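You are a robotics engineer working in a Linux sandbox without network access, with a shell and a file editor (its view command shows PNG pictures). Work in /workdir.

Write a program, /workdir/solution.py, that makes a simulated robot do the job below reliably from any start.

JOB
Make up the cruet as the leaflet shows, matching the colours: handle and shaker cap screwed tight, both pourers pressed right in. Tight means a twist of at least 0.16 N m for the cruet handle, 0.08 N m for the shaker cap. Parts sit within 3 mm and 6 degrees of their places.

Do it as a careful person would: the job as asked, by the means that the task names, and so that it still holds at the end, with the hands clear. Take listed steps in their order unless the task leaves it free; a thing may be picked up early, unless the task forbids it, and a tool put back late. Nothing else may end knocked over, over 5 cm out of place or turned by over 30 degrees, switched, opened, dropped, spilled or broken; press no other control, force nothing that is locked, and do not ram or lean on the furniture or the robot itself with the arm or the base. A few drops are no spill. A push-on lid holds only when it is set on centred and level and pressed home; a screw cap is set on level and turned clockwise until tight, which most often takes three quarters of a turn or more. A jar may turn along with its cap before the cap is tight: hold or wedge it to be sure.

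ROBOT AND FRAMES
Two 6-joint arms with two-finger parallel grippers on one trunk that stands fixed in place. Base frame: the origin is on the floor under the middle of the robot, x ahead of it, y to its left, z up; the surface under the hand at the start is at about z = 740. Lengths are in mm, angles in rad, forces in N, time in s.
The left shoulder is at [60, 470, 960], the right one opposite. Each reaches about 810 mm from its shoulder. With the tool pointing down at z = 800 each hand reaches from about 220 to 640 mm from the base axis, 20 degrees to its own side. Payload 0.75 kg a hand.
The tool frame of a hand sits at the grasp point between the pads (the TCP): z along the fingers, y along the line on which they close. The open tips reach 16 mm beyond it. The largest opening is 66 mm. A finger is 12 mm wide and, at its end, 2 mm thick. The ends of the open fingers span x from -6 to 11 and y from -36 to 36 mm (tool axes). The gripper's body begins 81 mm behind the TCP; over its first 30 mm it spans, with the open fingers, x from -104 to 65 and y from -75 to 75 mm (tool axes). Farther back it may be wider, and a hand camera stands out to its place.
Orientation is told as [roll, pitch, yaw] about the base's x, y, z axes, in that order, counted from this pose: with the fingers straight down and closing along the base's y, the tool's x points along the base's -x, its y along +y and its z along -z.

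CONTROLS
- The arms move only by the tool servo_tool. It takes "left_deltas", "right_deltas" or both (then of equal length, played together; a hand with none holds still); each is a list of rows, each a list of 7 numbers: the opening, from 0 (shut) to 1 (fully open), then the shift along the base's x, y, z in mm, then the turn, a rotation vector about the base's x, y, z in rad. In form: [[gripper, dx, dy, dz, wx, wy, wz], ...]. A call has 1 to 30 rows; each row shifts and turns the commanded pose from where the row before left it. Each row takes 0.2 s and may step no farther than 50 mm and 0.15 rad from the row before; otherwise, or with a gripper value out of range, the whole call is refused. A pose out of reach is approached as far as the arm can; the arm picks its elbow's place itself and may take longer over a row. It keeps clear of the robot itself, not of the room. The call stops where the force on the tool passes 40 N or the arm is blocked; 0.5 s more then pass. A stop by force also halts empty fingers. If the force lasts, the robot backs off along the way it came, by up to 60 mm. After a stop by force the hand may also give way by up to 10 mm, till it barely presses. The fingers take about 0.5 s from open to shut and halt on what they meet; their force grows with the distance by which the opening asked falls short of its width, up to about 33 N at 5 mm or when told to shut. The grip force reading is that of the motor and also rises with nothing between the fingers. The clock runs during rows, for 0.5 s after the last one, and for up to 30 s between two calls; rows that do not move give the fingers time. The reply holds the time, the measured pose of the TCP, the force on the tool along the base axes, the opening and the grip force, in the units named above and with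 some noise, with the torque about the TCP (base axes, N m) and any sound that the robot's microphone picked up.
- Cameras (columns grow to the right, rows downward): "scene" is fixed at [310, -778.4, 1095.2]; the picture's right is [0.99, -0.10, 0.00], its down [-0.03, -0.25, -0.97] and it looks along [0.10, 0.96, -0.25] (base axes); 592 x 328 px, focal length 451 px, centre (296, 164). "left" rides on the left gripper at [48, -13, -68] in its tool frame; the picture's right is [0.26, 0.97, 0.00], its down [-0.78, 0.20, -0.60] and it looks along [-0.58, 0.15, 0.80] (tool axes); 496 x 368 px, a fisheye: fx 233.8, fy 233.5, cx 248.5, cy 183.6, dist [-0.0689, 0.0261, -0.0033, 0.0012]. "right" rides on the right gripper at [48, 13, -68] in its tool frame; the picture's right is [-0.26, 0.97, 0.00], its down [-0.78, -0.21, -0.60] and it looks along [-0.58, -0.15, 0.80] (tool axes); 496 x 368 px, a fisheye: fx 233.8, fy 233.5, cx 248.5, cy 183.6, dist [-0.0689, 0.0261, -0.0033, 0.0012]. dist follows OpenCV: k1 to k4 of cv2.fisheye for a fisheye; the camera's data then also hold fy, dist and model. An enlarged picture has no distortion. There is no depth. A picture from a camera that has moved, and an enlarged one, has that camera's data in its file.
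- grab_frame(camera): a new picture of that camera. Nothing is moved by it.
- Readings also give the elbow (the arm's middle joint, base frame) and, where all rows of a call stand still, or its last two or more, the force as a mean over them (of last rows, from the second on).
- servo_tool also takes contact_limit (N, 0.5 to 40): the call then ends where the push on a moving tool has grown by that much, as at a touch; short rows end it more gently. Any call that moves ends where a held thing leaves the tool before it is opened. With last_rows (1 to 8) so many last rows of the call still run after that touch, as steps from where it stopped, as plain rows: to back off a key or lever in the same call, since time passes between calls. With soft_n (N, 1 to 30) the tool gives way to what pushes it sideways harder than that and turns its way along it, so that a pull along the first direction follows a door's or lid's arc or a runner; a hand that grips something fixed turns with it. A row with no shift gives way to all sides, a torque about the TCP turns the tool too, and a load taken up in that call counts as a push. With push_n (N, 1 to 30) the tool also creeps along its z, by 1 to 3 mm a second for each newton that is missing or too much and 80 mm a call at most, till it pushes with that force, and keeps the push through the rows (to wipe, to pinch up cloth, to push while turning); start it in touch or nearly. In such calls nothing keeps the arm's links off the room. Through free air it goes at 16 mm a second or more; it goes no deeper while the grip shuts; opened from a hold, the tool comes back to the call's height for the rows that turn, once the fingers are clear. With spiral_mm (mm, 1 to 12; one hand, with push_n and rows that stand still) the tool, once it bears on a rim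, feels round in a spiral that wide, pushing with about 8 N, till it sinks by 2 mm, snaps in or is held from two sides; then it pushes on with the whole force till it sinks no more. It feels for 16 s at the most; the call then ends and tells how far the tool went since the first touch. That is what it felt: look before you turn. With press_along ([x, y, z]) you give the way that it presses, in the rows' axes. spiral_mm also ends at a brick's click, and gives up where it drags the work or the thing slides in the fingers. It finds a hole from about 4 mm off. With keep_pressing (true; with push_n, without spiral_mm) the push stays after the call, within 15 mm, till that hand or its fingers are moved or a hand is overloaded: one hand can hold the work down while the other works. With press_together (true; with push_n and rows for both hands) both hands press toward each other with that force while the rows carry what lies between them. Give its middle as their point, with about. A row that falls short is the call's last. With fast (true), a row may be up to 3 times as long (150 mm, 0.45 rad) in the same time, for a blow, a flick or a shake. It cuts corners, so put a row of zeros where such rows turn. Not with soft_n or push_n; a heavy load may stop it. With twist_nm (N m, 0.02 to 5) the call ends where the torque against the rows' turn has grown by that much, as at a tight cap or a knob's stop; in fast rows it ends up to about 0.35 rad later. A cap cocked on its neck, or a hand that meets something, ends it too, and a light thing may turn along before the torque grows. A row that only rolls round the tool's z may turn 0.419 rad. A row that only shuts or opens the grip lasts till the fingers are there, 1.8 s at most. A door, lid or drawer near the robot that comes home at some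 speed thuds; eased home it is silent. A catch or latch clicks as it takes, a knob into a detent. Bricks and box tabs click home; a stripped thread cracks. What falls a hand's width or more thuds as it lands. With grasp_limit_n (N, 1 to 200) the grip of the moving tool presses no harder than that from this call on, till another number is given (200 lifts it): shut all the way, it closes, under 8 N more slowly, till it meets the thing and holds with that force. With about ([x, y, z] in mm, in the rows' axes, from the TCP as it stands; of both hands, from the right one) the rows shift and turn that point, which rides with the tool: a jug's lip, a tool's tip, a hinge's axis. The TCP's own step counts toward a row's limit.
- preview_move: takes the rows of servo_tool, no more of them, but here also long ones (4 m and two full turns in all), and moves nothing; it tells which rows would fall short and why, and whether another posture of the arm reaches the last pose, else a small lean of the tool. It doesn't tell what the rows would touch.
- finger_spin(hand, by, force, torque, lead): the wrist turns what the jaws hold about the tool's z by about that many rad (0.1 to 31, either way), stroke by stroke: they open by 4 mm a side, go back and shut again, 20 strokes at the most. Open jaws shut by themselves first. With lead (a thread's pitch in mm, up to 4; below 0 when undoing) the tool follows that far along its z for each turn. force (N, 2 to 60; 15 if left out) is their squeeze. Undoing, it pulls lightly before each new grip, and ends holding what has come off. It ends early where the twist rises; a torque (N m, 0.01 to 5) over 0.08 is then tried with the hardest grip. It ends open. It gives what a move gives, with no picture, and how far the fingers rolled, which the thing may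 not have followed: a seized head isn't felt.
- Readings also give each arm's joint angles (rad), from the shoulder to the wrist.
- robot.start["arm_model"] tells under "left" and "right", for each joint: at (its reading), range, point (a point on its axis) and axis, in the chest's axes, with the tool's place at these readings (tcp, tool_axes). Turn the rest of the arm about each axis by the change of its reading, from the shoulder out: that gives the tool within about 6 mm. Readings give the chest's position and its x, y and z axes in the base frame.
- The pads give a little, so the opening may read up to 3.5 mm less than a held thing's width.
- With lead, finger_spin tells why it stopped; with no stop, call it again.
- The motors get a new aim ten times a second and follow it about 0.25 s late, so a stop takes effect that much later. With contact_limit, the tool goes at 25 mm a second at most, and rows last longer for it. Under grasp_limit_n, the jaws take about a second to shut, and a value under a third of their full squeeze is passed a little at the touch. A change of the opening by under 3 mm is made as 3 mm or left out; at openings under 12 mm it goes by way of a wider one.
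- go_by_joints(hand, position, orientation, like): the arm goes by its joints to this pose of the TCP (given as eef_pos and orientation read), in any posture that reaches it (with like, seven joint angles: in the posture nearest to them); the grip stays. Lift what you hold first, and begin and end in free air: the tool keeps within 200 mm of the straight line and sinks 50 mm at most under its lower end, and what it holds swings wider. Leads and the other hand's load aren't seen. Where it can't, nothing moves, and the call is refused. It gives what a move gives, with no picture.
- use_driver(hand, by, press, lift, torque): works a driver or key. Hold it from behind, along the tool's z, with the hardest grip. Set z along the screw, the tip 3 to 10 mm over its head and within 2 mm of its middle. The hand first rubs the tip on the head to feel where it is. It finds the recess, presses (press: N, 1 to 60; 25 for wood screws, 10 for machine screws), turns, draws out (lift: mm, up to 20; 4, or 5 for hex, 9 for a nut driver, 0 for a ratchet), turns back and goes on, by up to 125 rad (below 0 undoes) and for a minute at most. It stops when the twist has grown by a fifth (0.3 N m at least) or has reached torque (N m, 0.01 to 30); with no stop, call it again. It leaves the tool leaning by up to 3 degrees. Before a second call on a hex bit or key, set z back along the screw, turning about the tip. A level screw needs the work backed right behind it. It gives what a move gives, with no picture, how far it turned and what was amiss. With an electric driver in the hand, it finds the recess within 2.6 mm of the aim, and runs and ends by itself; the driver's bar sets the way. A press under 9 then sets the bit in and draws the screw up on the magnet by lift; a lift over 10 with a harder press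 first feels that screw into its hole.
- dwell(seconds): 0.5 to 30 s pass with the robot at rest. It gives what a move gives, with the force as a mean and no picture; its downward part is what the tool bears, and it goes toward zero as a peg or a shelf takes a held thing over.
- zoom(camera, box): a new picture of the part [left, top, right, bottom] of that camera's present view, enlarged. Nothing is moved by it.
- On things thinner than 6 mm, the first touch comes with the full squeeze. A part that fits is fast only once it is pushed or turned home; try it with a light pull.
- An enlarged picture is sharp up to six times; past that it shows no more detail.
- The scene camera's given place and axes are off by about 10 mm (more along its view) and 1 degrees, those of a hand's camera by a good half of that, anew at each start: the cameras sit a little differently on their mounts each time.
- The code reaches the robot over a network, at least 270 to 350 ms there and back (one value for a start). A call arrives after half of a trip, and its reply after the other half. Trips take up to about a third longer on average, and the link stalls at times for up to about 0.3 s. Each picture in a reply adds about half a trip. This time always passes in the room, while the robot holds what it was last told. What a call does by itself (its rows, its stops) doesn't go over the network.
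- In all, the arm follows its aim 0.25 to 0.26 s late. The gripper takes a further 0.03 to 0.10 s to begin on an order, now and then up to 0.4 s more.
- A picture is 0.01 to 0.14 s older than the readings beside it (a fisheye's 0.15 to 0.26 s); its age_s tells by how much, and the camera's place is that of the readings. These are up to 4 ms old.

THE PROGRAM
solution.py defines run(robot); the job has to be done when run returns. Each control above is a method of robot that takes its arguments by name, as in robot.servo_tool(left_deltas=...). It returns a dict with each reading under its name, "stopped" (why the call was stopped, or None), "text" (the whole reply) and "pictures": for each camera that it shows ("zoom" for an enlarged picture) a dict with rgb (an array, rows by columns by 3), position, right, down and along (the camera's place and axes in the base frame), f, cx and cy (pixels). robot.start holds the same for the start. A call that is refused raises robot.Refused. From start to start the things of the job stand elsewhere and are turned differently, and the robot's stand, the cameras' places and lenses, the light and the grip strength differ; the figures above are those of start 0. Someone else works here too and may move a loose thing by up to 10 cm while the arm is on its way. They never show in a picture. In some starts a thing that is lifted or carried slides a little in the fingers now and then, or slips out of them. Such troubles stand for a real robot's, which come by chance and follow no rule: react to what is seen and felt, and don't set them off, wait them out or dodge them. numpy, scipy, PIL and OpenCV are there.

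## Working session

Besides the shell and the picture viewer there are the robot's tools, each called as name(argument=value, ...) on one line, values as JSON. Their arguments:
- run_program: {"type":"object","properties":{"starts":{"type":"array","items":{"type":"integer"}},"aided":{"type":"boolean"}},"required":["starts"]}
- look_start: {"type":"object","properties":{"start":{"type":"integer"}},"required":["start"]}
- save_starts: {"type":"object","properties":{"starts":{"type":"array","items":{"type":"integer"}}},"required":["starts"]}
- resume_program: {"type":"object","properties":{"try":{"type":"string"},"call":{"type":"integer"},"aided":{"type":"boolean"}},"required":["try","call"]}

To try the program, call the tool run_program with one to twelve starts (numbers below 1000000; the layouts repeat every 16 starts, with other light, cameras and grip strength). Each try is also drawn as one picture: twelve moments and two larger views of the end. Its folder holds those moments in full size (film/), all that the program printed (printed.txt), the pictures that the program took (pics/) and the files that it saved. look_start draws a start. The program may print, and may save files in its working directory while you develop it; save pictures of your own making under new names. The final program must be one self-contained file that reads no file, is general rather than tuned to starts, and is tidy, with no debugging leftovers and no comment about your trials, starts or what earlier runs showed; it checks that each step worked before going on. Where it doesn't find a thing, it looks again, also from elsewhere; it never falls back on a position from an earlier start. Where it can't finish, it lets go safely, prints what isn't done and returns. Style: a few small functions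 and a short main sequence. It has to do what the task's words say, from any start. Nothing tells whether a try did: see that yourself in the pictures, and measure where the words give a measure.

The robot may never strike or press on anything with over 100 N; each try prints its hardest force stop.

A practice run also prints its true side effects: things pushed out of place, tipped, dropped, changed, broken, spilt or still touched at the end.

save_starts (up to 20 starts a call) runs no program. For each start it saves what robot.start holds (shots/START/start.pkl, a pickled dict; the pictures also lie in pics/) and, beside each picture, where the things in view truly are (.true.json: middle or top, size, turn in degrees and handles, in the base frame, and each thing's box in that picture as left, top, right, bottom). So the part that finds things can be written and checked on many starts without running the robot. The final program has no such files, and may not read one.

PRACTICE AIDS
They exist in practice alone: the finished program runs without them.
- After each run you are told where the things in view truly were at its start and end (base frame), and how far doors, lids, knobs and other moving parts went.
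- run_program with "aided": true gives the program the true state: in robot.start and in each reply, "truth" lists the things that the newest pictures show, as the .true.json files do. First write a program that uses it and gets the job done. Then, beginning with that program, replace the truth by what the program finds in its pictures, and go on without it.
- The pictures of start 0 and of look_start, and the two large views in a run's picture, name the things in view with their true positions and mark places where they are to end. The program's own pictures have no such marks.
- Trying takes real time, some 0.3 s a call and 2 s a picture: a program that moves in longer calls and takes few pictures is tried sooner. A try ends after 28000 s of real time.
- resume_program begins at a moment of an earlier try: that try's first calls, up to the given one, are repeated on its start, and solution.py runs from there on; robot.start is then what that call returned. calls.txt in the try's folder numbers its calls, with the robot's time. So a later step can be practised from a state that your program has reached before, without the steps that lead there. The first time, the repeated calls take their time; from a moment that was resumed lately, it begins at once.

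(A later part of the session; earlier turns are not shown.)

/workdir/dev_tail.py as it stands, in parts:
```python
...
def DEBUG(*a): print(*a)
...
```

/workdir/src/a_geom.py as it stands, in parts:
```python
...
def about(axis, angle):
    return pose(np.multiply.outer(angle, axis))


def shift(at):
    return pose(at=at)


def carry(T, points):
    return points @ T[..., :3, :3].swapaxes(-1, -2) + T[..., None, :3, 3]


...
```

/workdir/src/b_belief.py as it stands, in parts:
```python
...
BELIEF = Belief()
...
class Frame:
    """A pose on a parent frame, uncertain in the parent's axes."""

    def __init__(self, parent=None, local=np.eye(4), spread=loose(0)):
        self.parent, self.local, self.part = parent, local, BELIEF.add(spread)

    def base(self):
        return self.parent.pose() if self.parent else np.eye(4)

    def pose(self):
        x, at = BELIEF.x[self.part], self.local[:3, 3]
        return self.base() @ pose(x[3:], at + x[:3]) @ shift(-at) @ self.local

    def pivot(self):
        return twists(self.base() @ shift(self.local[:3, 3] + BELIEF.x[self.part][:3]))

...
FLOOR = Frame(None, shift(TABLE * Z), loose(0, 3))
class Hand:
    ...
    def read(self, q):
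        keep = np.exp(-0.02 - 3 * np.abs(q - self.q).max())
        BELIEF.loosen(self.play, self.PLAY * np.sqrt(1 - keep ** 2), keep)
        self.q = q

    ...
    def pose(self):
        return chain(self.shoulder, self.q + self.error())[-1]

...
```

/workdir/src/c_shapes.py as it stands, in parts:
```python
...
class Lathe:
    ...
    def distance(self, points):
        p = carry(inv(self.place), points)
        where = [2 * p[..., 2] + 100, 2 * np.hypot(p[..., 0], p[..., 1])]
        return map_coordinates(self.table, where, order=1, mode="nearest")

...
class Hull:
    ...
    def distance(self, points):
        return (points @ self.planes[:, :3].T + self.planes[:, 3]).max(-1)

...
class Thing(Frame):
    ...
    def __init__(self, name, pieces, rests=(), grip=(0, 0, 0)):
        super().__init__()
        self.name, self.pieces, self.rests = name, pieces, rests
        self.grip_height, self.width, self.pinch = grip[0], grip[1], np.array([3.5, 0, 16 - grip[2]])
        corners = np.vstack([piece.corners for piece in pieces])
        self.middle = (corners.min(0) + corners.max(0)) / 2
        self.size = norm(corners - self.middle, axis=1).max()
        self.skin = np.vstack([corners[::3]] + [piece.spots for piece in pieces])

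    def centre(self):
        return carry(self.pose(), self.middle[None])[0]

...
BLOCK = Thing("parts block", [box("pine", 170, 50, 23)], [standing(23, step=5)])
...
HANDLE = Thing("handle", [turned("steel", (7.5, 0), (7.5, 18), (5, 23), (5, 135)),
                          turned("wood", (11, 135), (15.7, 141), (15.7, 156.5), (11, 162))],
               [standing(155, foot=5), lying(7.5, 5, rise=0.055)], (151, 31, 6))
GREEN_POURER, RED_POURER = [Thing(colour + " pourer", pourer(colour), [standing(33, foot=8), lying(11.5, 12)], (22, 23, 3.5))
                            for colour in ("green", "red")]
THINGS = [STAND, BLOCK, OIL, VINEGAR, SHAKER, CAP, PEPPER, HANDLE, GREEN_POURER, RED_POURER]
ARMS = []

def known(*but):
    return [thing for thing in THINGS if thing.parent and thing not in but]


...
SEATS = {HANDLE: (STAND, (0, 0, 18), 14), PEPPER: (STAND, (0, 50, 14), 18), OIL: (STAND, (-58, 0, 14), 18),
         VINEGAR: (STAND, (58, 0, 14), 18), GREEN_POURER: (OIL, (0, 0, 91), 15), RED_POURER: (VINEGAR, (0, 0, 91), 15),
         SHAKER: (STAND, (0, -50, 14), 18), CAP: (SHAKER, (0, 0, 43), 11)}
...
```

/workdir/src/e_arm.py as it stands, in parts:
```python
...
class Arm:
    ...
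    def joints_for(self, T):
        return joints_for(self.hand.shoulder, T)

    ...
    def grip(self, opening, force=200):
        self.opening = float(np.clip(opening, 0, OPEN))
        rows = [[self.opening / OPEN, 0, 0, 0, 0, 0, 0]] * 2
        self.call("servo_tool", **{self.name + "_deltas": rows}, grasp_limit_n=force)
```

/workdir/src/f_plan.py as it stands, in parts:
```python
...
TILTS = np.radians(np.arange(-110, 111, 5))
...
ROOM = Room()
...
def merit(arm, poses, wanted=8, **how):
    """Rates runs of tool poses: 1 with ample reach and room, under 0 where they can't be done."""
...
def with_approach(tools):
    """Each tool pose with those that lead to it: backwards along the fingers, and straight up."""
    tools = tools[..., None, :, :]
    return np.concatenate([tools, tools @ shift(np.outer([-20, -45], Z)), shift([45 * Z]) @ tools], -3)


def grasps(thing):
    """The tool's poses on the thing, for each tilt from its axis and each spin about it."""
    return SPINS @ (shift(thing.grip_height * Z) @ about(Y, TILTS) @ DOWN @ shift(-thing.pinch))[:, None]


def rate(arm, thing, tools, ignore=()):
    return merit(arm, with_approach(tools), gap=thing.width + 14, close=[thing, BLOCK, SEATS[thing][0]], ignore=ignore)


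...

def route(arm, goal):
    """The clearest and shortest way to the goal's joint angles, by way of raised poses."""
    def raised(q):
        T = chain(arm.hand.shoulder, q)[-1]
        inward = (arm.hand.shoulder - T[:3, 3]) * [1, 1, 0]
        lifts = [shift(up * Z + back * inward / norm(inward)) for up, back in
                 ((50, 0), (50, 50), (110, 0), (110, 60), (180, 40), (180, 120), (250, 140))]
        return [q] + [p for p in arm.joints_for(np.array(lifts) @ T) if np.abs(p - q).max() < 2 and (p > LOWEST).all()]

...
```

```bash
cd /workdir; cat src/g_steps.py dev_tail.py m1.py m2.py build.py devlib.py
```

```text
# ---------------------------------------------------------------- looking

# the left hand's views over the table (x, y, z, heading, tilt); the right hand's are their mirror images
SURVEY = np.array([(300, 100, 1000, -0.35, 0), (400, 40, 990, -0.35, 0.17), (460, 130, 990, -0.17, 0.26),
                   (400, 270, 990, -1.3, 0.35), (300, 240, 980, -0.7, 0.52), (250, 200, 1020, -0.17, -0.17)])


def survey(arm, scatter):
    """Pictures of the whole table. Their mean shows only the fingers sharp, which calibrates the camera's mount."""
    arm.grip(OPEN)
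    pictures = []
    for view in (SURVEY + scatter * RANDOM.uniform([-1, -1, 0, -0.01, -0.002], [1, 1, 1, 0.01, 0.002], SURVEY.shape)):
        x, y, z, heading, tilt = view * [1, arm.side, 1, arm.side, 1]
        q = arm.joints_for(shift([x, y, z]) @ about(Z, heading) @ about(Y, -tilt) @ DOWN)
        if not np.isnan(q).any():
            travel(arm, q)
            pictures.append(arm.picture())
    Picture(arm, dict(pictures[-1].shot, rgb=np.mean([picture.shot["rgb"] for picture in pictures], 0))).fit(arm.fingers)
    park(arm)
    return pictures


def take_stock():
    """Finds the things that are new or not where they were, with the free hands' cameras."""
    for scatter in (0, 30, 40):
        for arm in ARMS:
            park(arm)
        pictures = [picture for arm in ARMS if not arm.held() for picture in survey(arm, scatter)]
        if not STAND.parent and any(find(STAND, [picture]) for picture in pictures):
            agreement(STAND, pictures)
        for thing in known():
            if thing.parent is FLOOR and agreement(thing, pictures) < 0.3:
                thing.parent = None
        missing = [thing for thing in THINGS if not thing.parent and not find(thing, pictures)]
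        if not missing:
            ROOM.chart(pictures)
        for arm in ARMS:
            arm.read()
        REPORT('stock')
        if not missing:
            return
    raise Trouble("can't find the " + ", ".join(thing.name for thing in missing))


def look(arms, *things):
    """Fits all that the arms' cameras show; returns how well each of the things fits where it shows best."""
    best = {}
    for arm in arms:
        picture = arm.picture()
        found = {}
        for thing in sorted(known(), key=lambda thing: (thing in things, -thing.size)):
            if norm(thing.centre() - picture.T[:3, 3]) < 400:
                found[thing] = quality = picture.fit(thing)
                best[thing] = max(best.get(thing, 0), quality or 0)
        SHOW(picture, found)
    return [best.get(thing, 0) for thing in things]


def watch(arm, T, ignore=()):
    """Brings the other hand's camera to bear on the place T."""
    other = arm.other()
    points = carry(T, ring_points(8, np.repeat([2, 15], 6), np.arange(12) * np.pi / 3))
    q = viewpoint(other, points, ignore)
    if q is None:
        return [arm]
    travel(other, q)
    return [arm, other]


# ---------------------------------------------------------------- handling

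def take_hold(arm, thing, spread):
    """Shuts the fingers on the thing, which centres it between them."""
    arm.grip(0)
    DEBUG('  gap', arm.gap, arm.told('grip_force'), arm.told('contact_force'))
    if not -5 < arm.gap - thing.width < 2:
        arm.grip(thing.width + 14)
        raise Trouble(f"missed the {thing.name}")
    thing.attach(arm.hand, spread)
    T = arm.hand.pose()
    point = carry(thing.pose(), thing.grip_height * Z[None])[0]
    H = T[:3, 1] @ twists(shift(-point))[:3] @ (thing.sway() - arm.hand.sway())
    DEBUG('  off centre', (T[:3, 1] @ (point - T[:3, 3])).round(1))
    BELIEF.learn(H[None], [T[:3, 1] @ (T[:3, 3] - point)], [0.4])


def approach(arm, thing, grasp):
    """Brings the open fingers round the thing, checking on the way that it is still there."""
    arm.grip(thing.width + 14)
    travel(arm, arm.joints_for(thing.pose() @ grasp @ shift(-45 * Z)))
    for back in (22, 0):
        if look([arm], thing)[0] < 0.3:
            raise Trouble(f"the {thing.name} isn't where it was")
        T = thing.pose() @ grasp @ shift(-back * Z)
        arm.line(T) if back else arm.glide(T, T[:3, 2], thing.pinch)


def pick(arm, thing, grasp):
    park(arm.other())
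    approach(arm, thing, grasp)
    REPORT('at ' + thing.name, thing)
    take_hold(arm, thing, np.array([0.7, 2, 0.7, 0.02, 0.02, 0.02]))
    if arm.line(shift(40 * Z) @ arm.hand.pose()):
        raise Trouble(f"can't lift the {thing.name}")
    BELIEF.loosen(thing.part, [0.7, 0.2, 0.7, 0.01, 0.04, 0.01])
    quality = look([arm], thing)
    REPORT('lifted ' + thing.name, thing)


def holding(arm, T):
    """The tool's pose that brings what it holds to the pose T."""
    return T @ inv(arm.held().pose()) @ arm.hand.pose()


def lower(arm, T):
    """Lowers the foot of the held thing to the pose; returns how far it stays above it."""
    return arm.glide(holding(arm, T), -Z, (inv(arm.hand.pose()) @ arm.held().pose())[:3, 3])


def place(arm, thing):
    base, _, depth = SEATS[thing]
    scores = rate(arm, thing, holding(arm, seat(thing) @ SPINS))
    scores = scores + 0.2 * sum(np.roll(scores, k) for k in (-2, -1, 1, 2))
    spin = SPINS[scores.argmax()]
    DEBUG('  spin', scores.argmax() * 10, scores.max().round(2))
    travel(arm, arm.joints_for(holding(arm, shift((depth + 30) * Z) @ seat(thing) @ spin)))
    arms = watch(arm, shift(depth * Z) @ seat(thing), [thing, base])
    BELIEF.loosen(thing.part, [0.3, 0.1, 0.3, 0.003, 0.01, 0.003])
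    look(arms, thing, base)
    arm.line(holding(arm, shift((depth + 12) * Z) @ seat(thing) @ spin))
    look(arms, thing, base)
    REPORT('over', thing)
    MARK('over')
    lower(arm, seat(thing) @ spin)
    DEBUG('  down', difference(seat(thing) @ spin, thing.pose()).round(3), arm.told('contact_force'))
    BELIEF.loosen(thing.part, [0.7, 0.2, 0.7, 0.01, 0.03, 0.01])
    look(arms, thing, base)
    DEBUG('  down', difference(seat(thing) @ spin, thing.pose()).round(3), arm.told('contact_force'))
    REPORT('down', thing)
    return arms


def let_go(arm):
    thing = arm.held()
    arm.follow(arm.joints()[None])
    arm.grip(thing.width + 14)
    thing.put(SEATS[thing][0], seat(thing), loose(1, 1.5, 0.01))
    arm.line(arm.hand.pose() @ shift(-45 * Z))


def mount(thing):
    score, arm, grasp = choose_grasp(thing, seat(thing))
    if not score:
        raise Trouble("no grasp")
    pick(arm, thing, grasp)
    MARK('picked ' + thing.name)
    arms = place(arm, thing)
    MARK('placed ' + thing.name)
    let_go(arm)
    look(arms, thing)
    REPORT('released', thing)
    MARK('released ' + thing.name)


def choose_stroke(arm, thing):
    """The grasp from which the hand can turn the thing farthest clockwise, and through how many SPINS."""
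    tools = thing.pose() @ grasps(thing)
    fine, q = rate(arm, thing, tools) > 0.4, arm.joints_for(tools)
    onward = fine & np.roll(fine, 1, 1) & (np.abs(q - np.roll(q, 1, 1)).max(2) < 0.45)
    length = np.cumprod([np.roll(onward, k, 1) for k in range(27)], 0).sum(0)
    score = np.log(length + 0.01) - 1.5 * np.abs(TILTS)[:, None]
    best = np.unravel_index(score.argmax(), score.shape)
    DEBUG('  stroke', np.degrees(TILTS[best[0]]).round(), best[1] * 10, length[best] * 10)
    return grasps(thing)[best], length[best]


def twist(arm, thing, angle, push, torque):
    """Turns the gripped thing clockwise while pressing it down; returns how far it went, and whether it got tight."""
    start, axis = arm.hand.pose(), shift(carry(arm.hand.pose(), thing.pinch[None])[0])
    arm.follow(arm.joints()[None], push=push)
    turns = about(Z, -np.linspace(0, angle, int(angle / 0.1) + 2)[1:])
    stopped = arm.follow(arm.joints_for(axis @ turns @ inv(axis) @ start), push=push, twist_nm=torque)
    R = arm.hand.pose() @ inv(start)
    return (np.arctan2(R[0, 1], R[0, 0]) + 0.5) % (2 * np.pi) - 0.5, stopped

# ================= development only
import pickle, os, time
np.set_printoptions(linewidth=200, suppress=True)
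DEV = dict(calls=0, pic=0, truth={}, t=0)
NAMES = {'stand': 'cruet stand', 'parts block': 'cruet parts block', 'handle': 'cruet handle'}
def DEBUG(*a): print(*a)
class Spy:
    def __init__(s, r): s.r, s.start, s.Refused = r, r.start, r.Refused
    def __getattr__(s, name):
        def f(**k):
            DEV['calls'] += 1
            out = getattr(s.r, name)(**k)
            DEV['t'] = out.get('t', DEV['t']); DEV['last'] = out
            for t in out.get('truth') or []: DEV['truth'][t['name']] = t
            for line in out['text'].split('\n'):
                if any(w in line.lower() for w in ('sound', 'heard', 'microph', 'click', 'thud', 'crack')): print('  !!', DEV['calls'], line[:200])
            if out.get('stopped'): print('  STOP', DEV['calls'], out['stopped'])
            return out
        return f
def REPORT(what, *things):
    T = DEV['truth']
    if not T or not STAND.parent: return
    off = STAND.centre() - T['cruet stand']['centre']
    for t in things or known(STAND):
        d = T.get(NAMES.get(t.name, t.name))
        mid = carry(t.pose(), 31 * Z[None])[0] if 'pourer' in t.name else t.centre()
        if d: print('  #', what, t.name, 'err', (mid - off - d['centre']).round(1), 'tilt', np.degrees(np.arccos(t.pose()[2, 2].clip(-1, 1))).round(1), d['tilt'], 'true', d['centre'], d['yaw'])
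def SHOW(pic, found):
    DEV['pic'] += 1
    print('  look', DEV['pic'], pic.arm.name, ' '.join('%s %.2f' % (t.name[:7].replace(' ', ''), q) for t, q in found.items() if q is not None))
    im = cv2.resize((255 * (pic.shot['rgb'] / 255) ** .7).astype(np.uint8), None, fx=2, fy=2, interpolation=cv2.INTER_CUBIC)
    for t in found:
        u, n, f = pic.outline(t)
        if len(u):
            g, s = pic.edges(u, n, 1.5)
            for a, b, c in zip(u, g, s): cv2.circle(im, tuple((a * 2).astype(int)), 1, (255, 255, 0) if abs(b) < .8 and c > .4 else (255, 0, 255), -1)
    cv2.imwrite('look%03d.jpg' % DEV['pic'], im[..., ::-1])
def objects(): return [BELIEF, FLOOR, ROOM, *THINGS] + [o for a in ARMS for o in (a, a.hand, a.camera, a.fingers)]
def MARK(name):
    O = objects()
    state = [{k: (('ref', O.index(v)) if any(v is o for o in O) else v) for k, v in o.__dict__.items() if k not in ('robot', 'reply', 'pieces', 'rests', 'skin')} for o in O]
    pickle.dump((state, DEV['calls'], DEV['truth']), open('mark%03d.pkl' % DEV['calls'], 'wb'))
    print('MARK', name, 'call', DEV['calls'], 't', DEV['t'])
def RESTORE(path):
    state, DEV['calls'], DEV['truth'] = pickle.load(open(path, 'rb')); O = objects()
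    for o, d in zip(O, state):
        o.__dict__.update({k: (O[v[1]] if isinstance(v, tuple) and v[:1] == ('ref',) else v) for k, v in d.items()})
    for a in ARMS: a.read()
def START(robot, path=None):
    robot = Spy(robot)
    if path and 'left' not in robot.start.get('pictures', {}) or path and 'right' not in robot.start['pictures']:
        robot.start = dict(robot.start, pictures=pickle.load(open('/workdir/shots/0/start.pkl', 'rb'))['pictures'])
    ARMS[:] = [Arm(robot, 'left', 1), Arm(robot, 'right', -1)]
    if path: RESTORE(path)
    return robot
def run(robot):
    START(robot)
    take_stock()
    MARK('stock')
    mount(HANDLE)
def tr():
    ARMS[0].picture();T=DEV['truth'];return [(T[n]['centre'],T[n]['yaw'],T[n]['tilt']) for n in('cruet stand','cruet handle')]
def run(robot):
    robot=START(robot,'/workdir/runs/017_start17/mark190.pkl')
    arm=ARMS[0];thing=HANDLE;T0=arm.hand.pose()
    def show(w): print(w,(difference(T0,arm.hand.pose())*[1,1,1,57.3,57.3,57.3]).round(1),arm.told('contact_force'),arm.told('ft_torque'),tr())
    show('start');arm.follow(arm.joints()[None],push=8);show('push8');arm.follow(arm.joints()[None],push=15);show('push15')
    arm.call('servo_tool',left_deltas=[[0,0,0,0,0,0,-.1]]*13);show('75')
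    for k in range(22):
        arm.call('servo_tool',left_deltas=[[0,0,0,0,0,0,-.035]]);show('step')
    arm.grip(45);show('open')
import glob,sys
s=''.join(open(f).read() for f in sorted(glob.glob('/workdir/src/[a-y]_*.py')))
s+=open('/workdir/dev_tail.py').read()+open(sys.argv[1]).read()
open('/workdir/solution.py','w').write(s);compile(s,'s','exec')
import pickle,time,sys,glob,os
def DEBUG(*a): print(*a)
def fresh():
    for f in sorted(glob.glob('/workdir/src/[a-y]_*.py')): exec(compile(open(f).read(),f,'exec'),globals())
fresh()
np.set_printoptions(linewidth=200,suppress=True)
from mont import mont
NAMES={'stand':'cruet stand','parts block':'cruet parts block','handle':'cruet handle'}
def true_centre(truth,t): return np.array(truth[NAMES.get(t.name,t.name)]['centre'])
def draw(pic,things=None,k=2):
    im=cv2.resize((255*(pic.shot['rgb']/255)**.7).astype(np.uint8),None,fx=k,fy=k,interpolation=cv2.INTER_CUBIC)
    for t in things or known():
        u,n,f=pic.outline(t)
        if len(u):
            g,s=pic.edges(u,n,1.5)
            for a,b,c in zip(u,g,s): cv2.circle(im,tuple((a*k).astype(int)),1 if k>1.6 else 0,(255,255,0) if abs(b)<.8 and c>.4 else (255,0,255),-1)
    return im
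class Fake: pass
def load(run):
    fresh();L=pickle.load(open(f'/workdir/runs/{run}/log.pkl','rb'));r=Fake();r.start=L[0][1]
    ARMS[:]=[Arm(r,'left',1),Arm(r,'right',-1)];pics=[];truth={}
    for l in L[1:]:
        if l[0]=='go':
            for a in ARMS: a.reply=l[3];a.read()
        else:
            pics.append(Picture(ARMS[l[1]=='right'],l[2]['pictures'][l[1]]));truth.update({t['name']:t for t in l[2]['truth']})
    return pics,truth
from truth import things as true_things
def layout(s,rng=None):
    fresh();r=Fake();r.start=pickle.load(open(f'/workdir/shots/{s}/start.pkl','rb'))
    ARMS[:]=[Arm(r,'left',1),Arm(r,'right',-1)];T=true_things(s)
    for a in ARMS: a.hand.read(PARK*a.signs)
    for t in THINGS:
        d=T[NAMES.get(t.name,t.name)];c=np.array(d['centre'],float);yaw=np.radians(d['yaw'])
        if d['tilt']==0: P=shift([c[0],c[1],d['foot_top_z'][0]])@about(Z,yaw)
        elif t is HANDLE: P=shift([c[0],c[1],740])@about(Z,np.radians(93 if s==4 else 86))@shift(-81*X)@t.rests[1][0]
        else: P=shift([c[0],c[1],740])@about(Z,yaw-np.pi/2)@shift(-31*X)@t.rests[1][0]
        t.put(FLOOR,P,loose(1))
    ROOM.rear=max(carry(t.pose(),t.skin)[:,0].max() for t in THINGS)+15
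    return T
```

```bash
cd /workdir; python3 build.py m2.py; ls runs runs/017_start17 | head -60; cat truth.py
```

```text
runs:
002_start1
003_start11
004_start0
005_start0
006_start14
006_start4
007_start4
008_start16
008_start17
008_start18
008_start19
008_start20
008_start21
008_start22
008_start23
009_start17
010_start17
011_start17
012_start17
013_start17
014_start17
015_start17
016_start17
017_start17
018_start17

runs/017_start17:
calls.txt
film
film.png
look001.jpg
look002.jpg
look003.jpg
look004.jpg
look005.jpg
look006.jpg
look007.jpg
look008.jpg
look009.jpg
look010.jpg
look011.jpg
look012.jpg
mark082.pkl
mark102.pkl
mark124.pkl
mark146.pkl
mark168.pkl
mark190.pkl
mark193.pkl
pics
printed.txt
solution.py
import json,glob
def things(s):
    T={}
    for c in ['scene','left','right']:
        for t in json.load(open(f'shots/{s}/pics/000_{c}.true.json'))['things']:
            T.setdefault(t['name'],t)
    return T
if __name__=='__main__':
  names=['cruet stand','cruet parts block','cruet handle','green pourer','red pourer','oil bottle','vinegar bottle','salt shaker','shaker cap','pepper pot','slotted block']
  for n in names:
    print(n)
    for s in range(16):
        t=things(s).get(n)
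        print('  ',s,t and (t['centre'],t['size'],t['yaw'],t['tilt'],t['foot_top_z'],{k:v for k,v in t.items() if k not in('name','centre','size','yaw','tilt','foot_top_z','box')}))
  print(set(k for s in range(16) for k in things(s)))
  for s in range(16): print(s,json.load(open(f'shots/{s}/pics/000_scene.json')))
```

View /workdir/start0/pics/000_scene.png

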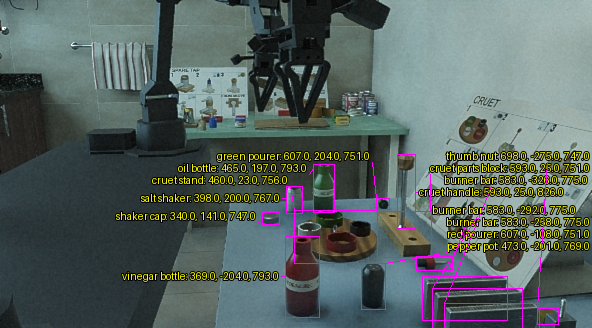

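resume_program(try="017_start17", call=190, aided=true)

```text
start 17: the program ran to its end; ended at 471 s after 53 calls; force stops 0; side effects: none; picture: runs/019_start17/film.png
truly, at the start (base frame, mm): cruet stand middle [351.0, 85.0, 756.0], turned -97.0 degrees; oil bottle middle [481.0, 235.0, 793.0], turned 90.0 degrees; vinegar bottle middle [412.0, -127.0, 793.0], turned -18.0 degrees; salt shaker middle [402.0, 271.0, 767.0], turned -80.0 degrees; pepper pot middle [539.0, -120.0, 769.0], turned 74.0 degrees; cruet handle middle [543.0, 75.0, 826.0], turned 90.0 degrees; green pourer middle [565.0, 216.0, 751.0], turned -118.0 degrees; red pourer middle [485.0, 77.0, 751.0], turned 164.0 degrees; shaker cap middle [276.0, 248.0, 747.0], turned 85.0 degrees; cruet parts block middle [543.0, 75.0, 751.0], turned -90.0 degrees; burner bar middle [533.0, -208.0, 775.0], turned -90.0 degrees; burner bar middle [533.0, -242.0, 775.0], turned -90.0 degrees; burner bar middle [533.0, -276.0, 775.0], turned -90.0 degrees; slotted block middle [533.0, -242.0, 751.0], turned -90.0 degrees
truly, at the end (base frame, mm): cruet stand middle [343.0, 90.0, 756.0], turned -102.0 degrees; oil bottle middle [481.0, 235.0, 793.0], turned 90.0 degrees; vinegar bottle middle [412.0, -127.0, 793.0], turned -18.0 degrees; salt shaker middle [402.0, 271.0, 767.0], turned -80.0 degrees; pepper pot middle [539.0, -120.0, 769.0], turned 74.0 degrees; cruet handle middle [343.0, 90.0, 839.0], turned -13.0 degrees; green pourer middle [565.0, 216.0, 751.0], turned -118.0 degrees; red pourer middle [485.0, 77.0, 751.0], turned 164.0 degrees; shaker cap middle [276.0, 248.0, 747.0], turned 85.0 degrees; cruet parts block middle [539.0, 76.0, 751.0], turned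 -90.0 degrees; burner bar middle [533.0, -208.0, 775.0], turned -90.0 degrees; cruet leaflet middle [725.0, 83.0, 873.0], turned -86.0 degrees; burner bar middle [533.0, -276.0, 775.0], turned -90.0 degrees; burner bar middle [533.0, -242.0, 775.0], turned -90.0 degrees; slotted block middle [533.0, -242.0, 751.0], turned -90.0 degrees; burner frame middle [555.0, -450.0, 794.0], turned -90.0 degrees
, 0), ([343.0, 89.0, 839.0], -4.0, 0)]
step [ -1.7  -4.5  -2.3   7.1   2.5 -88.8] [  6.3 -10.   14.9] [-0.24  0.28  0.38] [([343.0, 89.0, 756.0], -102.0, 0), ([343.0, 89.0, 839.0], -5.0, 0)]
step [ -1.8  -4.4  -2.3   7.1   2.6 -90.9] [ 3.1 -6.6 14.2] [-0.16 -0.02  0.37] [([343.0, 89.0, 756.0], -102.0, 0), ([343.0, 90.0, 839.0], -7.0, 0)]
step [ -1.9  -4.5  -2.4   7.1   2.5 -93.1] [ 4.  -9.5 15.1] [-0.21  0.13  0.4 ] [([343.0, 89.0, 756.0], -102.0, 0), ([343.0, 90.0, 839.0], -10.0, 0)]
step [ -2.1  -4.4  -2.5   7.3   2.7 -94.9] [-0.3 -1.2 10.8] [-0.49  0.02  0.39] [([343.0, 90.0, 756.0], -102.0, 0), ([343.0, 90.0, 839.0], -11.0, 0)]
step [ -2.2  -4.5  -2.6   7.4   2.8 -96.6] [ 3.9 -6.7 14. ] [-0.2   0.09  0.53] [([343.0, 90.0, 756.0], -102.0, 0), ([343.0, 90.0, 839.0], -12.0, 0)]
step [ -2.4  -4.1  -2.9   7.7   3.1 -98.6] [ 3.2 -6.7 14.1] [-0.21  0.17  0.6 ] [([343.0, 90.0, 756.0], -102.0, 0), ([343.0, 90.0, 839.0], -12.0, 0)]
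step [  -2.7   -4.    -3.2    7.7    3.2 -100.9] [ 1.9 -6.3 11.8] [-0.28  0.13  0.47] [([343.0, 90.0, 756.0], -102.0, 0), ([343.0, 90.0, 839.0], -12.0, 0)]
step [  -2.7   -4.1   -3.4    8.     3.4 -103.3] [-0.3 -3.2 12.4] [-0.31  0.03  0.42] [([343.0, 90.0, 756.0], -102.0, 0), ([343.0, 90.0, 839.0], -13.0, 0)]
step [  -3.    -3.9   -4.1    8.5    3.6 -105. ] [ 2.3 -7.  14.3] [-0.12  0.21  0.33] [([343.0, 90.0, 756.0], -102.0, 0), ([343.0, 90.0, 839.0], -13.0, 0)]
step [  -3.2   -3.8   -4.5    8.5    3.9 -107.1] [ 1.8 -5.3 12.6] [-0.12  0.08  0.34] [([343.0, 90.0, 756.0], -102.0, 0), ([343.0, 90.0, 839.0], -13.0, 0)]
step [  -3.2   -3.4   -4.7    8.8    3.9 -109.3] [ 2.7 -6.4 14.2] [-0.11  0.16  0.35] [([343.0, 90.0, 756.0], -102.0, 0), ([343.0, 90.0, 839.0], -13.0, 0)]
step [  -3.4   -3.1   -5.2    8.9    3.8 -111.3] [ 3.6 -8.9 13.5] [-0.09  0.13  0.28] [([343.0, 90.0, 756.0], -102.0, 0), ([343.0, 90.0, 839.0], -13.0, 0)]
step [  -3.7   -3.1   -5.7    9.     4.  -113.4] [-0.5 -1.2 10.8] [-0.17  0.01  0.27] [([343.0, 90.0, 756.0], -102.0, 0), ([343.0, 90.0, 839.0], -13.0, 0)]
step [  -3.6   -3.2   -6.     9.     4.1 -115.1] [ 1.8 -6.9 12.6] [-0.1   0.17  0.38] [([343.0, 90.0, 756.0], -102.0, 0), ([343.0, 90.0, 839.0], -13.0, 0)]
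step [  -3.5   -3.1   -6.1    9.1    4.2 -116.9] [ 1.7 -6.  12.5] [-0.08  0.13  0.41] [([343.0, 90.0, 756.0], -102.0, 0), ([343.0, 90.0, 839.0], -13.0, 0)]
open [  -5.3    1.2  -14.5    9.4    6.  -118. ] [ 1.4 -2.2  1.6] [-0.11 -0.02  0.06] [([343.0, 90.0, 756.0], -102.0, 0), ([343.0, 90.0, 839.0], -13.0, 0)]
```

```bash
cd /workdir; cat runs/019_start17/printed.txt | cut -c1-190
```

```text
start [0. 0. 0. 0. 0. 0.] [-0.7  2.4  3.3] [-0.06 -0.15 -0.02] [([344.0, 88.0, 756.0], -102.0, 0), ([344.0, 88.0, 839.0], 83.0, 0)]
push8 [-0.  -0.1 -0.1 -0.   0.1  0.1] [ 3.3 -4.5 12.9] [ 0.28 -0.04  0.  ] [([344.0, 88.0, 756.0], -102.0, 0), ([344.0, 88.0, 839.0], 83.0, 0)]
push15 [-0.1  0.  -0.3 -0.1  0.1  0.1] [ 2.1 -1.6 17.8] [ 0.1  -0.2  -0.06] [([344.0, 88.0, 756.0], -102.0, 0), ([344.0, 88.0, 839.0], 83.0, 0)]
75 [ -0.5  -4.5  -1.8   5.6   1.7 -73.2] [ 0.  -0.3 10.3] [-0.65 -0.06  0.21] [([343.0, 88.0, 756.0], -102.0, 0), ([343.0, 88.0, 839.0], 10.0, 0)]
step [ -0.6  -4.5  -1.8   5.7   1.9 -75. ] [ 0.5 -1.  10.8] [-0.64  0.    0.18] [([343.0, 89.0, 756.0], -102.0, 0), ([343.0, 89.0, 839.0], 8.0, 0)]
step [ -0.8  -4.5  -2.    5.8   2.  -76.9] [ 0.2 -1.7 11.9] [-0.62  0.02  0.28] [([343.0, 89.0, 756.0], -102.0, 0), ([343.0, 89.0, 839.0], 6.0, 0)]
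step [ -0.9  -4.5  -1.9   6.1   2.1 -79. ] [-0.1 -1.2 12.7] [-0.59  0.    0.28] [([343.0, 89.0, 756.0], -102.0, 0), ([343.0, 89.0, 839.0], 4.0, 0)]
step [ -1.   -4.4  -2.3   6.1   2.3 -81. ] [ 1.1 -4.9 12.8] [-0.57  0.06  0.33] [([343.0, 89.0, 756.0], -102.0, 0), ([343.0, 89.0, 839.0], 2.0, 0)]
step [ -1.1  -4.4  -2.4   6.3   2.3 -83. ] [ 2.3 -4.6 13.3] [-0.54  0.06  0.32] [([343.0, 89.0, 756.0], -102.0, 0), ([343.0, 89.0, 839.0], 0.0, 0)]
step [ -1.2  -4.3  -2.4   6.4   2.5 -84.8] [-0.2 -1.4 12.9] [-0.52  0.01  0.33] [([343.0, 89.0, 756.0], -102.0, 0), ([343.0, 89.0, 839.0], -2.0, 0)]
step [ -1.4  -4.3  -2.5   6.6   2.4 -87. ] [ 2.2 -6.8 12.1] [-0.52  0.06  0.36] [([343.0, 89.0, 756.0], -102.0, 0), ([343.0, 89.0, 839.0], -4.0, 0)]
step [ -1.7  -4.5  -2.3   7.1   2.5 -88.8] [  6.3 -10.   14.9] [-0.24  0.28  0.38] [([343.0, 89.0, 756.0], -102.0, 0), ([343.0, 89.0, 839.0], -5.0, 0)]
step [ -1.8  -4.4  -2.3   7.1   2.6 -90.9] [ 3.1 -6.6 14.2] [-0.16 -0.02  0.37] [([343.0, 89.0, 756.0], -102.0, 0), ([343.0, 90.0, 839.0], -7.0, 0)]
step [ -1.9  -4.5  -2.4   7.1   2.5 -93.1] [ 4.  -9.5 15.1] [-0.21  0.13  0.4 ] [([343.0, 89.0, 756.0], -102.0, 0), ([343.0, 90.0, 839.0], -10.0, 0)]
step [ -2.1  -4.4  -2.5   7.3   2.7 -94.9] [-0.3 -1.2 10.8] [-0.49  0.02  0.39] [([343.0, 90.0, 756.0], -102.0, 0), ([343.0, 90.0, 839.0], -11.0, 0)]
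step [ -2.2  -4.5  -2.6   7.4   2.8 -96.6] [ 3.9 -6.7 14. ] [-0.2   0.09  0.53] [([343.0, 90.0, 756.0], -102.0, 0), ([343.0, 90.0, 839.0], -12.0, 0)]
step [ -2.4  -4.1  -2.9   7.7   3.1 -98.6] [ 3.2 -6.7 14.1] [-0.21  0.17  0.6 ] [([343.0, 90.0, 756.0], -102.0, 0), ([343.0, 90.0, 839.0], -12.0, 0)]
step [  -2.7   -4.    -3.2    7.7    3.2 -100.9] [ 1.9 -6.3 11.8] [-0.28  0.13  0.47] [([343.0, 90.0, 756.0], -102.0, 0), ([343.0, 90.0, 839.0], -12.0, 0)]
step [  -2.7   -4.1   -3.4    8.     3.4 -103.3] [-0.3 -3.2 12.4] [-0.31  0.03  0.42] [([343.0, 90.0, 756.0], -102.0, 0), ([343.0, 90.0, 839.0], -13.0, 0)]
step [  -3.    -3.9   -4.1    8.5    3.6 -105. ] [ 2.3 -7.  14.3] [-0.12  0.21  0.33] [([343.0, 90.0, 756.0], -102.0, 0), ([343.0, 90.0, 839.0], -13.0, 0)]
step [  -3.2   -3.8   -4.5    8.5    3.9 -107.1] [ 1.8 -5.3 12.6] [-0.12  0.08  0.34] [([343.0, 90.0, 756.0], -102.0, 0), ([343.0, 90.0, 839.0], -13.0, 0)]
step [  -3.2   -3.4   -4.7    8.8    3.9 -109.3] [ 2.7 -6.4 14.2] [-0.11  0.16  0.35] [([343.0, 90.0, 756.0], -102.0, 0), ([343.0, 90.0, 839.0], -13.0, 0)]
step [  -3.4   -3.1   -5.2    8.9    3.8 -111.3] [ 3.6 -8.9 13.5] [-0.09  0.13  0.28] [([343.0, 90.0, 756.0], -102.0, 0), ([343.0, 90.0, 839.0], -13.0, 0)]
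step [  -3.7   -3.1   -5.7    9.     4.  -113.4] [-0.5 -1.2 10.8] [-0.17  0.01  0.27] [([343.0, 90.0, 756.0], -102.0, 0), ([343.0, 90.0, 839.0], -13.0, 0)]
step [  -3.6   -3.2   -6.     9.     4.1 -115.1] [ 1.8 -6.9 12.6] [-0.1   0.17  0.38] [([343.0, 90.0, 756.0], -102.0, 0), ([343.0, 90.0, 839.0], -13.0, 0)]
step [  -3.5   -3.1   -6.1    9.1    4.2 -116.9] [ 1.7 -6.  12.5] [-0.08  0.13  0.41] [([343.0, 90.0, 756.0], -102.0, 0), ([343.0, 90.0, 839.0], -13.0, 0)]
open [  -5.3    1.2  -14.5    9.4    6.  -118. ] [ 1.4 -2.2  1.6] [-0.11 -0.02  0.06] [([343.0, 90.0, 756.0], -102.0, 0), ([343.0, 90.0, 839.0], -13.0, 0)]
```

```bash
cd /workdir; tail -25 runs/017_start17/solution.py; grep -v glide runs/017_start17/printed.txt | cut -c1-200 | tail -30; ls v | tail -30
```

```text
    for a in ARMS: a.read()
def START(robot, path=None):
    robot = Spy(robot)
    if path and 'left' not in robot.start.get('pictures', {}) or path and 'right' not in robot.start['pictures']:
        robot.start = dict(robot.start, pictures=pickle.load(open('/workdir/shots/0/start.pkl', 'rb'))['pictures'])
    ARMS[:] = [Arm(robot, 'left', 1), Arm(robot, 'right', -1)]
    if path: RESTORE(path)
    return robot
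def tr():
    ARMS[0].picture();T=DEV['truth'];print('   TRUE',*[(T[n]['centre'],T[n]['yaw'],T[n]['tilt']) for n in('cruet stand','cruet handle')])
def run(robot):
    robot=START(robot,'/workdir/runs/013_start17/mark064.pkl')
    arm=ARMS[0];thing=HANDLE
    arm.grip(thing.width+14);thing.put(STAND,shift(4.5*Z)@seat(thing),loose(1,1,.01))
    arm.line(shift(10*Z)@arm.hand.pose());park(ARMS[1])
    for s in range(9):
        G,n=choose_stroke(arm,thing)
        approach(arm,thing,G);arm.grip(0);print('gap',arm.gap);tr();MARK('gripped')
        a,st=twist(arm,thing,np.radians(10*n),8,0.2)
        print('  turned',np.degrees(a).round(),st,arm.told('contact_force'),arm.told('ft_torque'),carry(arm.hand.pose(),thing.pinch[None]).round(1));tr()
        if st:
            print(arm.reply['text']);MARK('stopped')
            if s>3: break
        arm.follow(arm.joints()[None]);arm.grip(thing.width+14);arm.line(arm.hand.pose()@shift(-25*Z))
        BELIEF.loosen(STAND.part,loose(3,0,0,.1));BELIEF.loosen(thing.part,loose(0,1))
  look 11 left stand 0.78 partsb 0.97 oilbot 0.66 pepper 0.68 saltsh 0.64 redpou 0.56 shaker 0.85 handle 0.61
  look 12 left stand 0.77 partsb 0.97 oilbot 0.64 saltsh 0.68 redpou 0.60 shaker 0.86 handle 0.63
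gap 30.6
   TRUE ([344.0, 88.0, 756.0], -102.0, 0) ([344.0, 88.0, 839.0], 83.0, 0)
MARK gripped call 190 t 425.6
  STOP 192 stopped in row 17 (left hand): the torque grew by the amount asked; the commanded pose is now the measured one
  turned 90.0 stopped in row 17 (left hand): the torque grew by the amount asked; the commanded pose is now the measured one [ 1.1 -0.2  0.2] [-0.04 -0.07 -0.43] [[340.8  90.2 909.4]]
   TRUE ([344.0, 88.0, 756.0], -101.0, 0) ([344.0, 88.0, 839.0], -7.0, 0)
t: 432.0
left_eef_pos: [343.1, 85.4, 922.0]
left_orientation: [-0.079, 0.019, -0.674]
left_contact_force: [1.1, -0.2, 0.2]
left_ft_torque: [-0.04, -0.07, -0.43]
left_finger_gap: 30.6
left_grip_force: 26.1
left_joint angles: [0.902, 0.468, 0.0, 1.374, 0.084, 1.304, 0.208]
left_elbow: [176.9, 322.1, 1201.0]
right_eef_pos: [248.0, -368.7, 1053.1]
right_orientation: [0.079, 0.0, 0.428]
right_contact_force: [-0.1, -0.4, -0.5]
right_ft_torque: [-0.04, -0.02, -0.03]
right_finger_gap: 65.9
right_grip_force: 0.0
right_joint angles: [0.422, -0.483, 0.0, 2.058, 0.079, 1.569, -0.005]
right_elbow: [-18.8, -505.1, 1253.0]
left joints allow a turn about the tool's z of: [3.142, -2.793]
chest position: [0.0, 0.1, 959.8]
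chest axes: [[1.0, 0.0, 0.0], [0.0, 1.0, 0.0], [0.0, 0.0, 1.0]]
stopped in row 17 (left hand): the torque grew by the amount asked; the commanded pose is now the measured one
MARK stopped call 193 t 432.0
m.png
m1.png
scenes0.png
scenes1.png
z.png
```

```bash
cd /workdir; cp -r src src_old2; python3 - <<'E'
import re
def sub(f,a,b):
    s=open(f).read(); assert s.count(a)==1,(f,a,s.count(a)); open(f,'w').write(s.replace(a,b))
f='src/b_belief.py'
sub(f,'''    """A pose on a parent frame, uncertain in the parent's axes."""
''','''    """A pose on a parent frame, uncertain in the parent's axes; it turns about its point `hub`."""
    hub = np.zeros(3)
''')
sub(f,'''        x, at = BELIEF.x[self.part], self.local[:3, 3]
''','''        x, at = BELIEF.x[self.part], carry(self.local, self.hub[None])[0]
''')
sub(f,'''shift(self.local[:3, 3] + BELIEF.x[self.part][:3]))''','''shift(carry(self.local, self.hub[None])[0] + BELIEF.x[self.part][:3]))''')
f='src/c_shapes.py'
sub(f,'''self.grip_height, self.width, self.pinch = grip[0], grip[1], np.array([3.5, 0, 16 - grip[2]])''','''self.hub, self.width, self.pinch = grip[0] * Z, grip[1], np.array([3.5, 0, 16 - grip[2]])''')
f='src/f_plan.py'
sub(f,'shift(thing.grip_height * Z)','shift(thing.hub)')
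s=open(f).read()
a=s.index('def rate(');b=s.index('def route(')
s=s[:a]+'''def rate(arm, thing, tools):
    return merit(arm, with_approach(tools), gap=thing.width + 14, close=[BLOCK, SEATS[thing][0]], ignore=[thing])


def ratings(thing, T):
    """Each arm's rating of each grasp on the thing, were it at that pose."""
    return np.array([rate(arm, thing, T @ grasps(thing)) for arm in ARMS])


def choose_grasp(thing, here, there):
    """The score, arm and grasp that serve best to carry the thing, from the ratings at both ends."""
    there = there.max(2, keepdims=True)
    worst = np.minimum(here, there)
    score = np.where(worst > 0, 2 + worst + 0.1 * (here + there) - 0.6 * np.abs(TILTS)[:, None], 0)
    best = np.unravel_index(score.argmax(), score.shape)
    return score[best], ARMS[best[0]], grasps(thing)[best[1:]]


def choose_stop(thing, here, there):
    """Where to put the thing down on its way, to take it anew: the score of the worse leg, and the pose."""
    rest = thing.rests[0 if thing.pose()[2, 2] > 0.7 and thing not in FITTINGS else -1][0]
    stops = []
    for x, y in itertools.product(range(260, 470, 20), range(-320, 321, 20)):
        side = np.sign(y + np.sign(thing.centre()[1]))
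        T = FLOOR.pose() @ shift([x, y, 0]) @ about(Z, np.arctan2(470 * side - y, 60 - x)) @ rest @ shift(-thing.middle)
        T[2, 3] = FLOOR.pose()[2, 3] + rest[2, 3]
        room = min(o.distance(carry(T, thing.skin)).min() for o in known(thing) + [ROOM])
        stops.append((room, T))
    tried = []
    for room, T in sorted(stops, key=lambda stop: -stop[0]):
        if room > 20 and len(tried) < 14 and all(norm((T - other)[:3, 3]) > 65 for _, other in tried):
            rated = ratings(thing, T)
            tried.append((min(choose_grasp(thing, here, rated)[0], choose_grasp(thing, rated, there)[0]), T))
    DEBUG('  stops', [(round(s, 2), *T[:2, 3].round()) for s, T in tried])
    return max(tried, key=lambda stop: stop[0], default=(0, None))


def choose_stroke(thing):
    """The arm and grasp that can turn the thing farthest clockwise with the least tilt, and how far."""
    fine = ratings(thing, thing.pose()) > 0.4
    q = np.array([arm.joints_for(thing.pose() @ grasps(thing)) for arm in ARMS])
    onward = fine & np.roll(fine, 1, 2) & (np.abs(q - np.roll(q, 1, 2)).max(3) < 0.45)
    length = np.cumprod([np.roll(onward, k, 2) for k in range(27)], 0).sum(0)
    score = np.log(length + 0.01) - 1.5 * np.abs(TILTS)[:, None]
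    best = np.unravel_index(score.argmax(), score.shape)
    DEBUG('  stroke', ARMS[best[0]].name, np.degrees(TILTS[best[1]]).round(), best[2] * 10, length[best] * 10)
    return ARMS[best[0]], grasps(thing)[best[1:]], np.radians(10 * length[best])


'''+s[b:]
open(f,'w').write(s)
sub('src/c_shapes.py','ARMS = []','FITTINGS = [HANDLE, GREEN_POURER, RED_POURER]\nARMS = []')
E
cat t9.py; grep -n "grip_height" src/*.py dev*.py
```

```text
exec(open('devlib.py').read())
for s in range(16):
    T=layout(s);DEBUG=lambda *a:None;out=[];t0=time.time()
    b=T.get('slotted block')
    if b: ROOM.clutter=norm((np.abs(PLAN[...,:2]-b['centre'][:2])-[65,58]).clip(0),axis=2)
    for t in SEATS:
        sc,arm,G=choose_grasp(t,seat(t))
        if not sc: out.append(t.name[:4]+' NONE')
        else:
            sc=rate(arm,t,(t.pose()@G)[None])[0]
            al=np.degrees(np.arccos(-G[2,2]))*np.sign(-G[2,0])
            th=rate(arm,t,seat(t)@SPINS@G,[t])
            out.append('%s %s%+d %.1f/%.1f n%d'%(t.name[:4],arm.name[0],round(al),sc,th.max(),(th>0.2).sum()))
        t.put(SEATS[t][0],seat(t),loose(0))
    print(s,' | '.join(out),round(time.time()-t0))
print(chain(ARMS[0].hand.shoulder,PARK*ARMS[0].signs)[-1].round(2))
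src/g_steps.py:82:    point = carry(thing.pose(), thing.grip_height * Z[None])[0]
```

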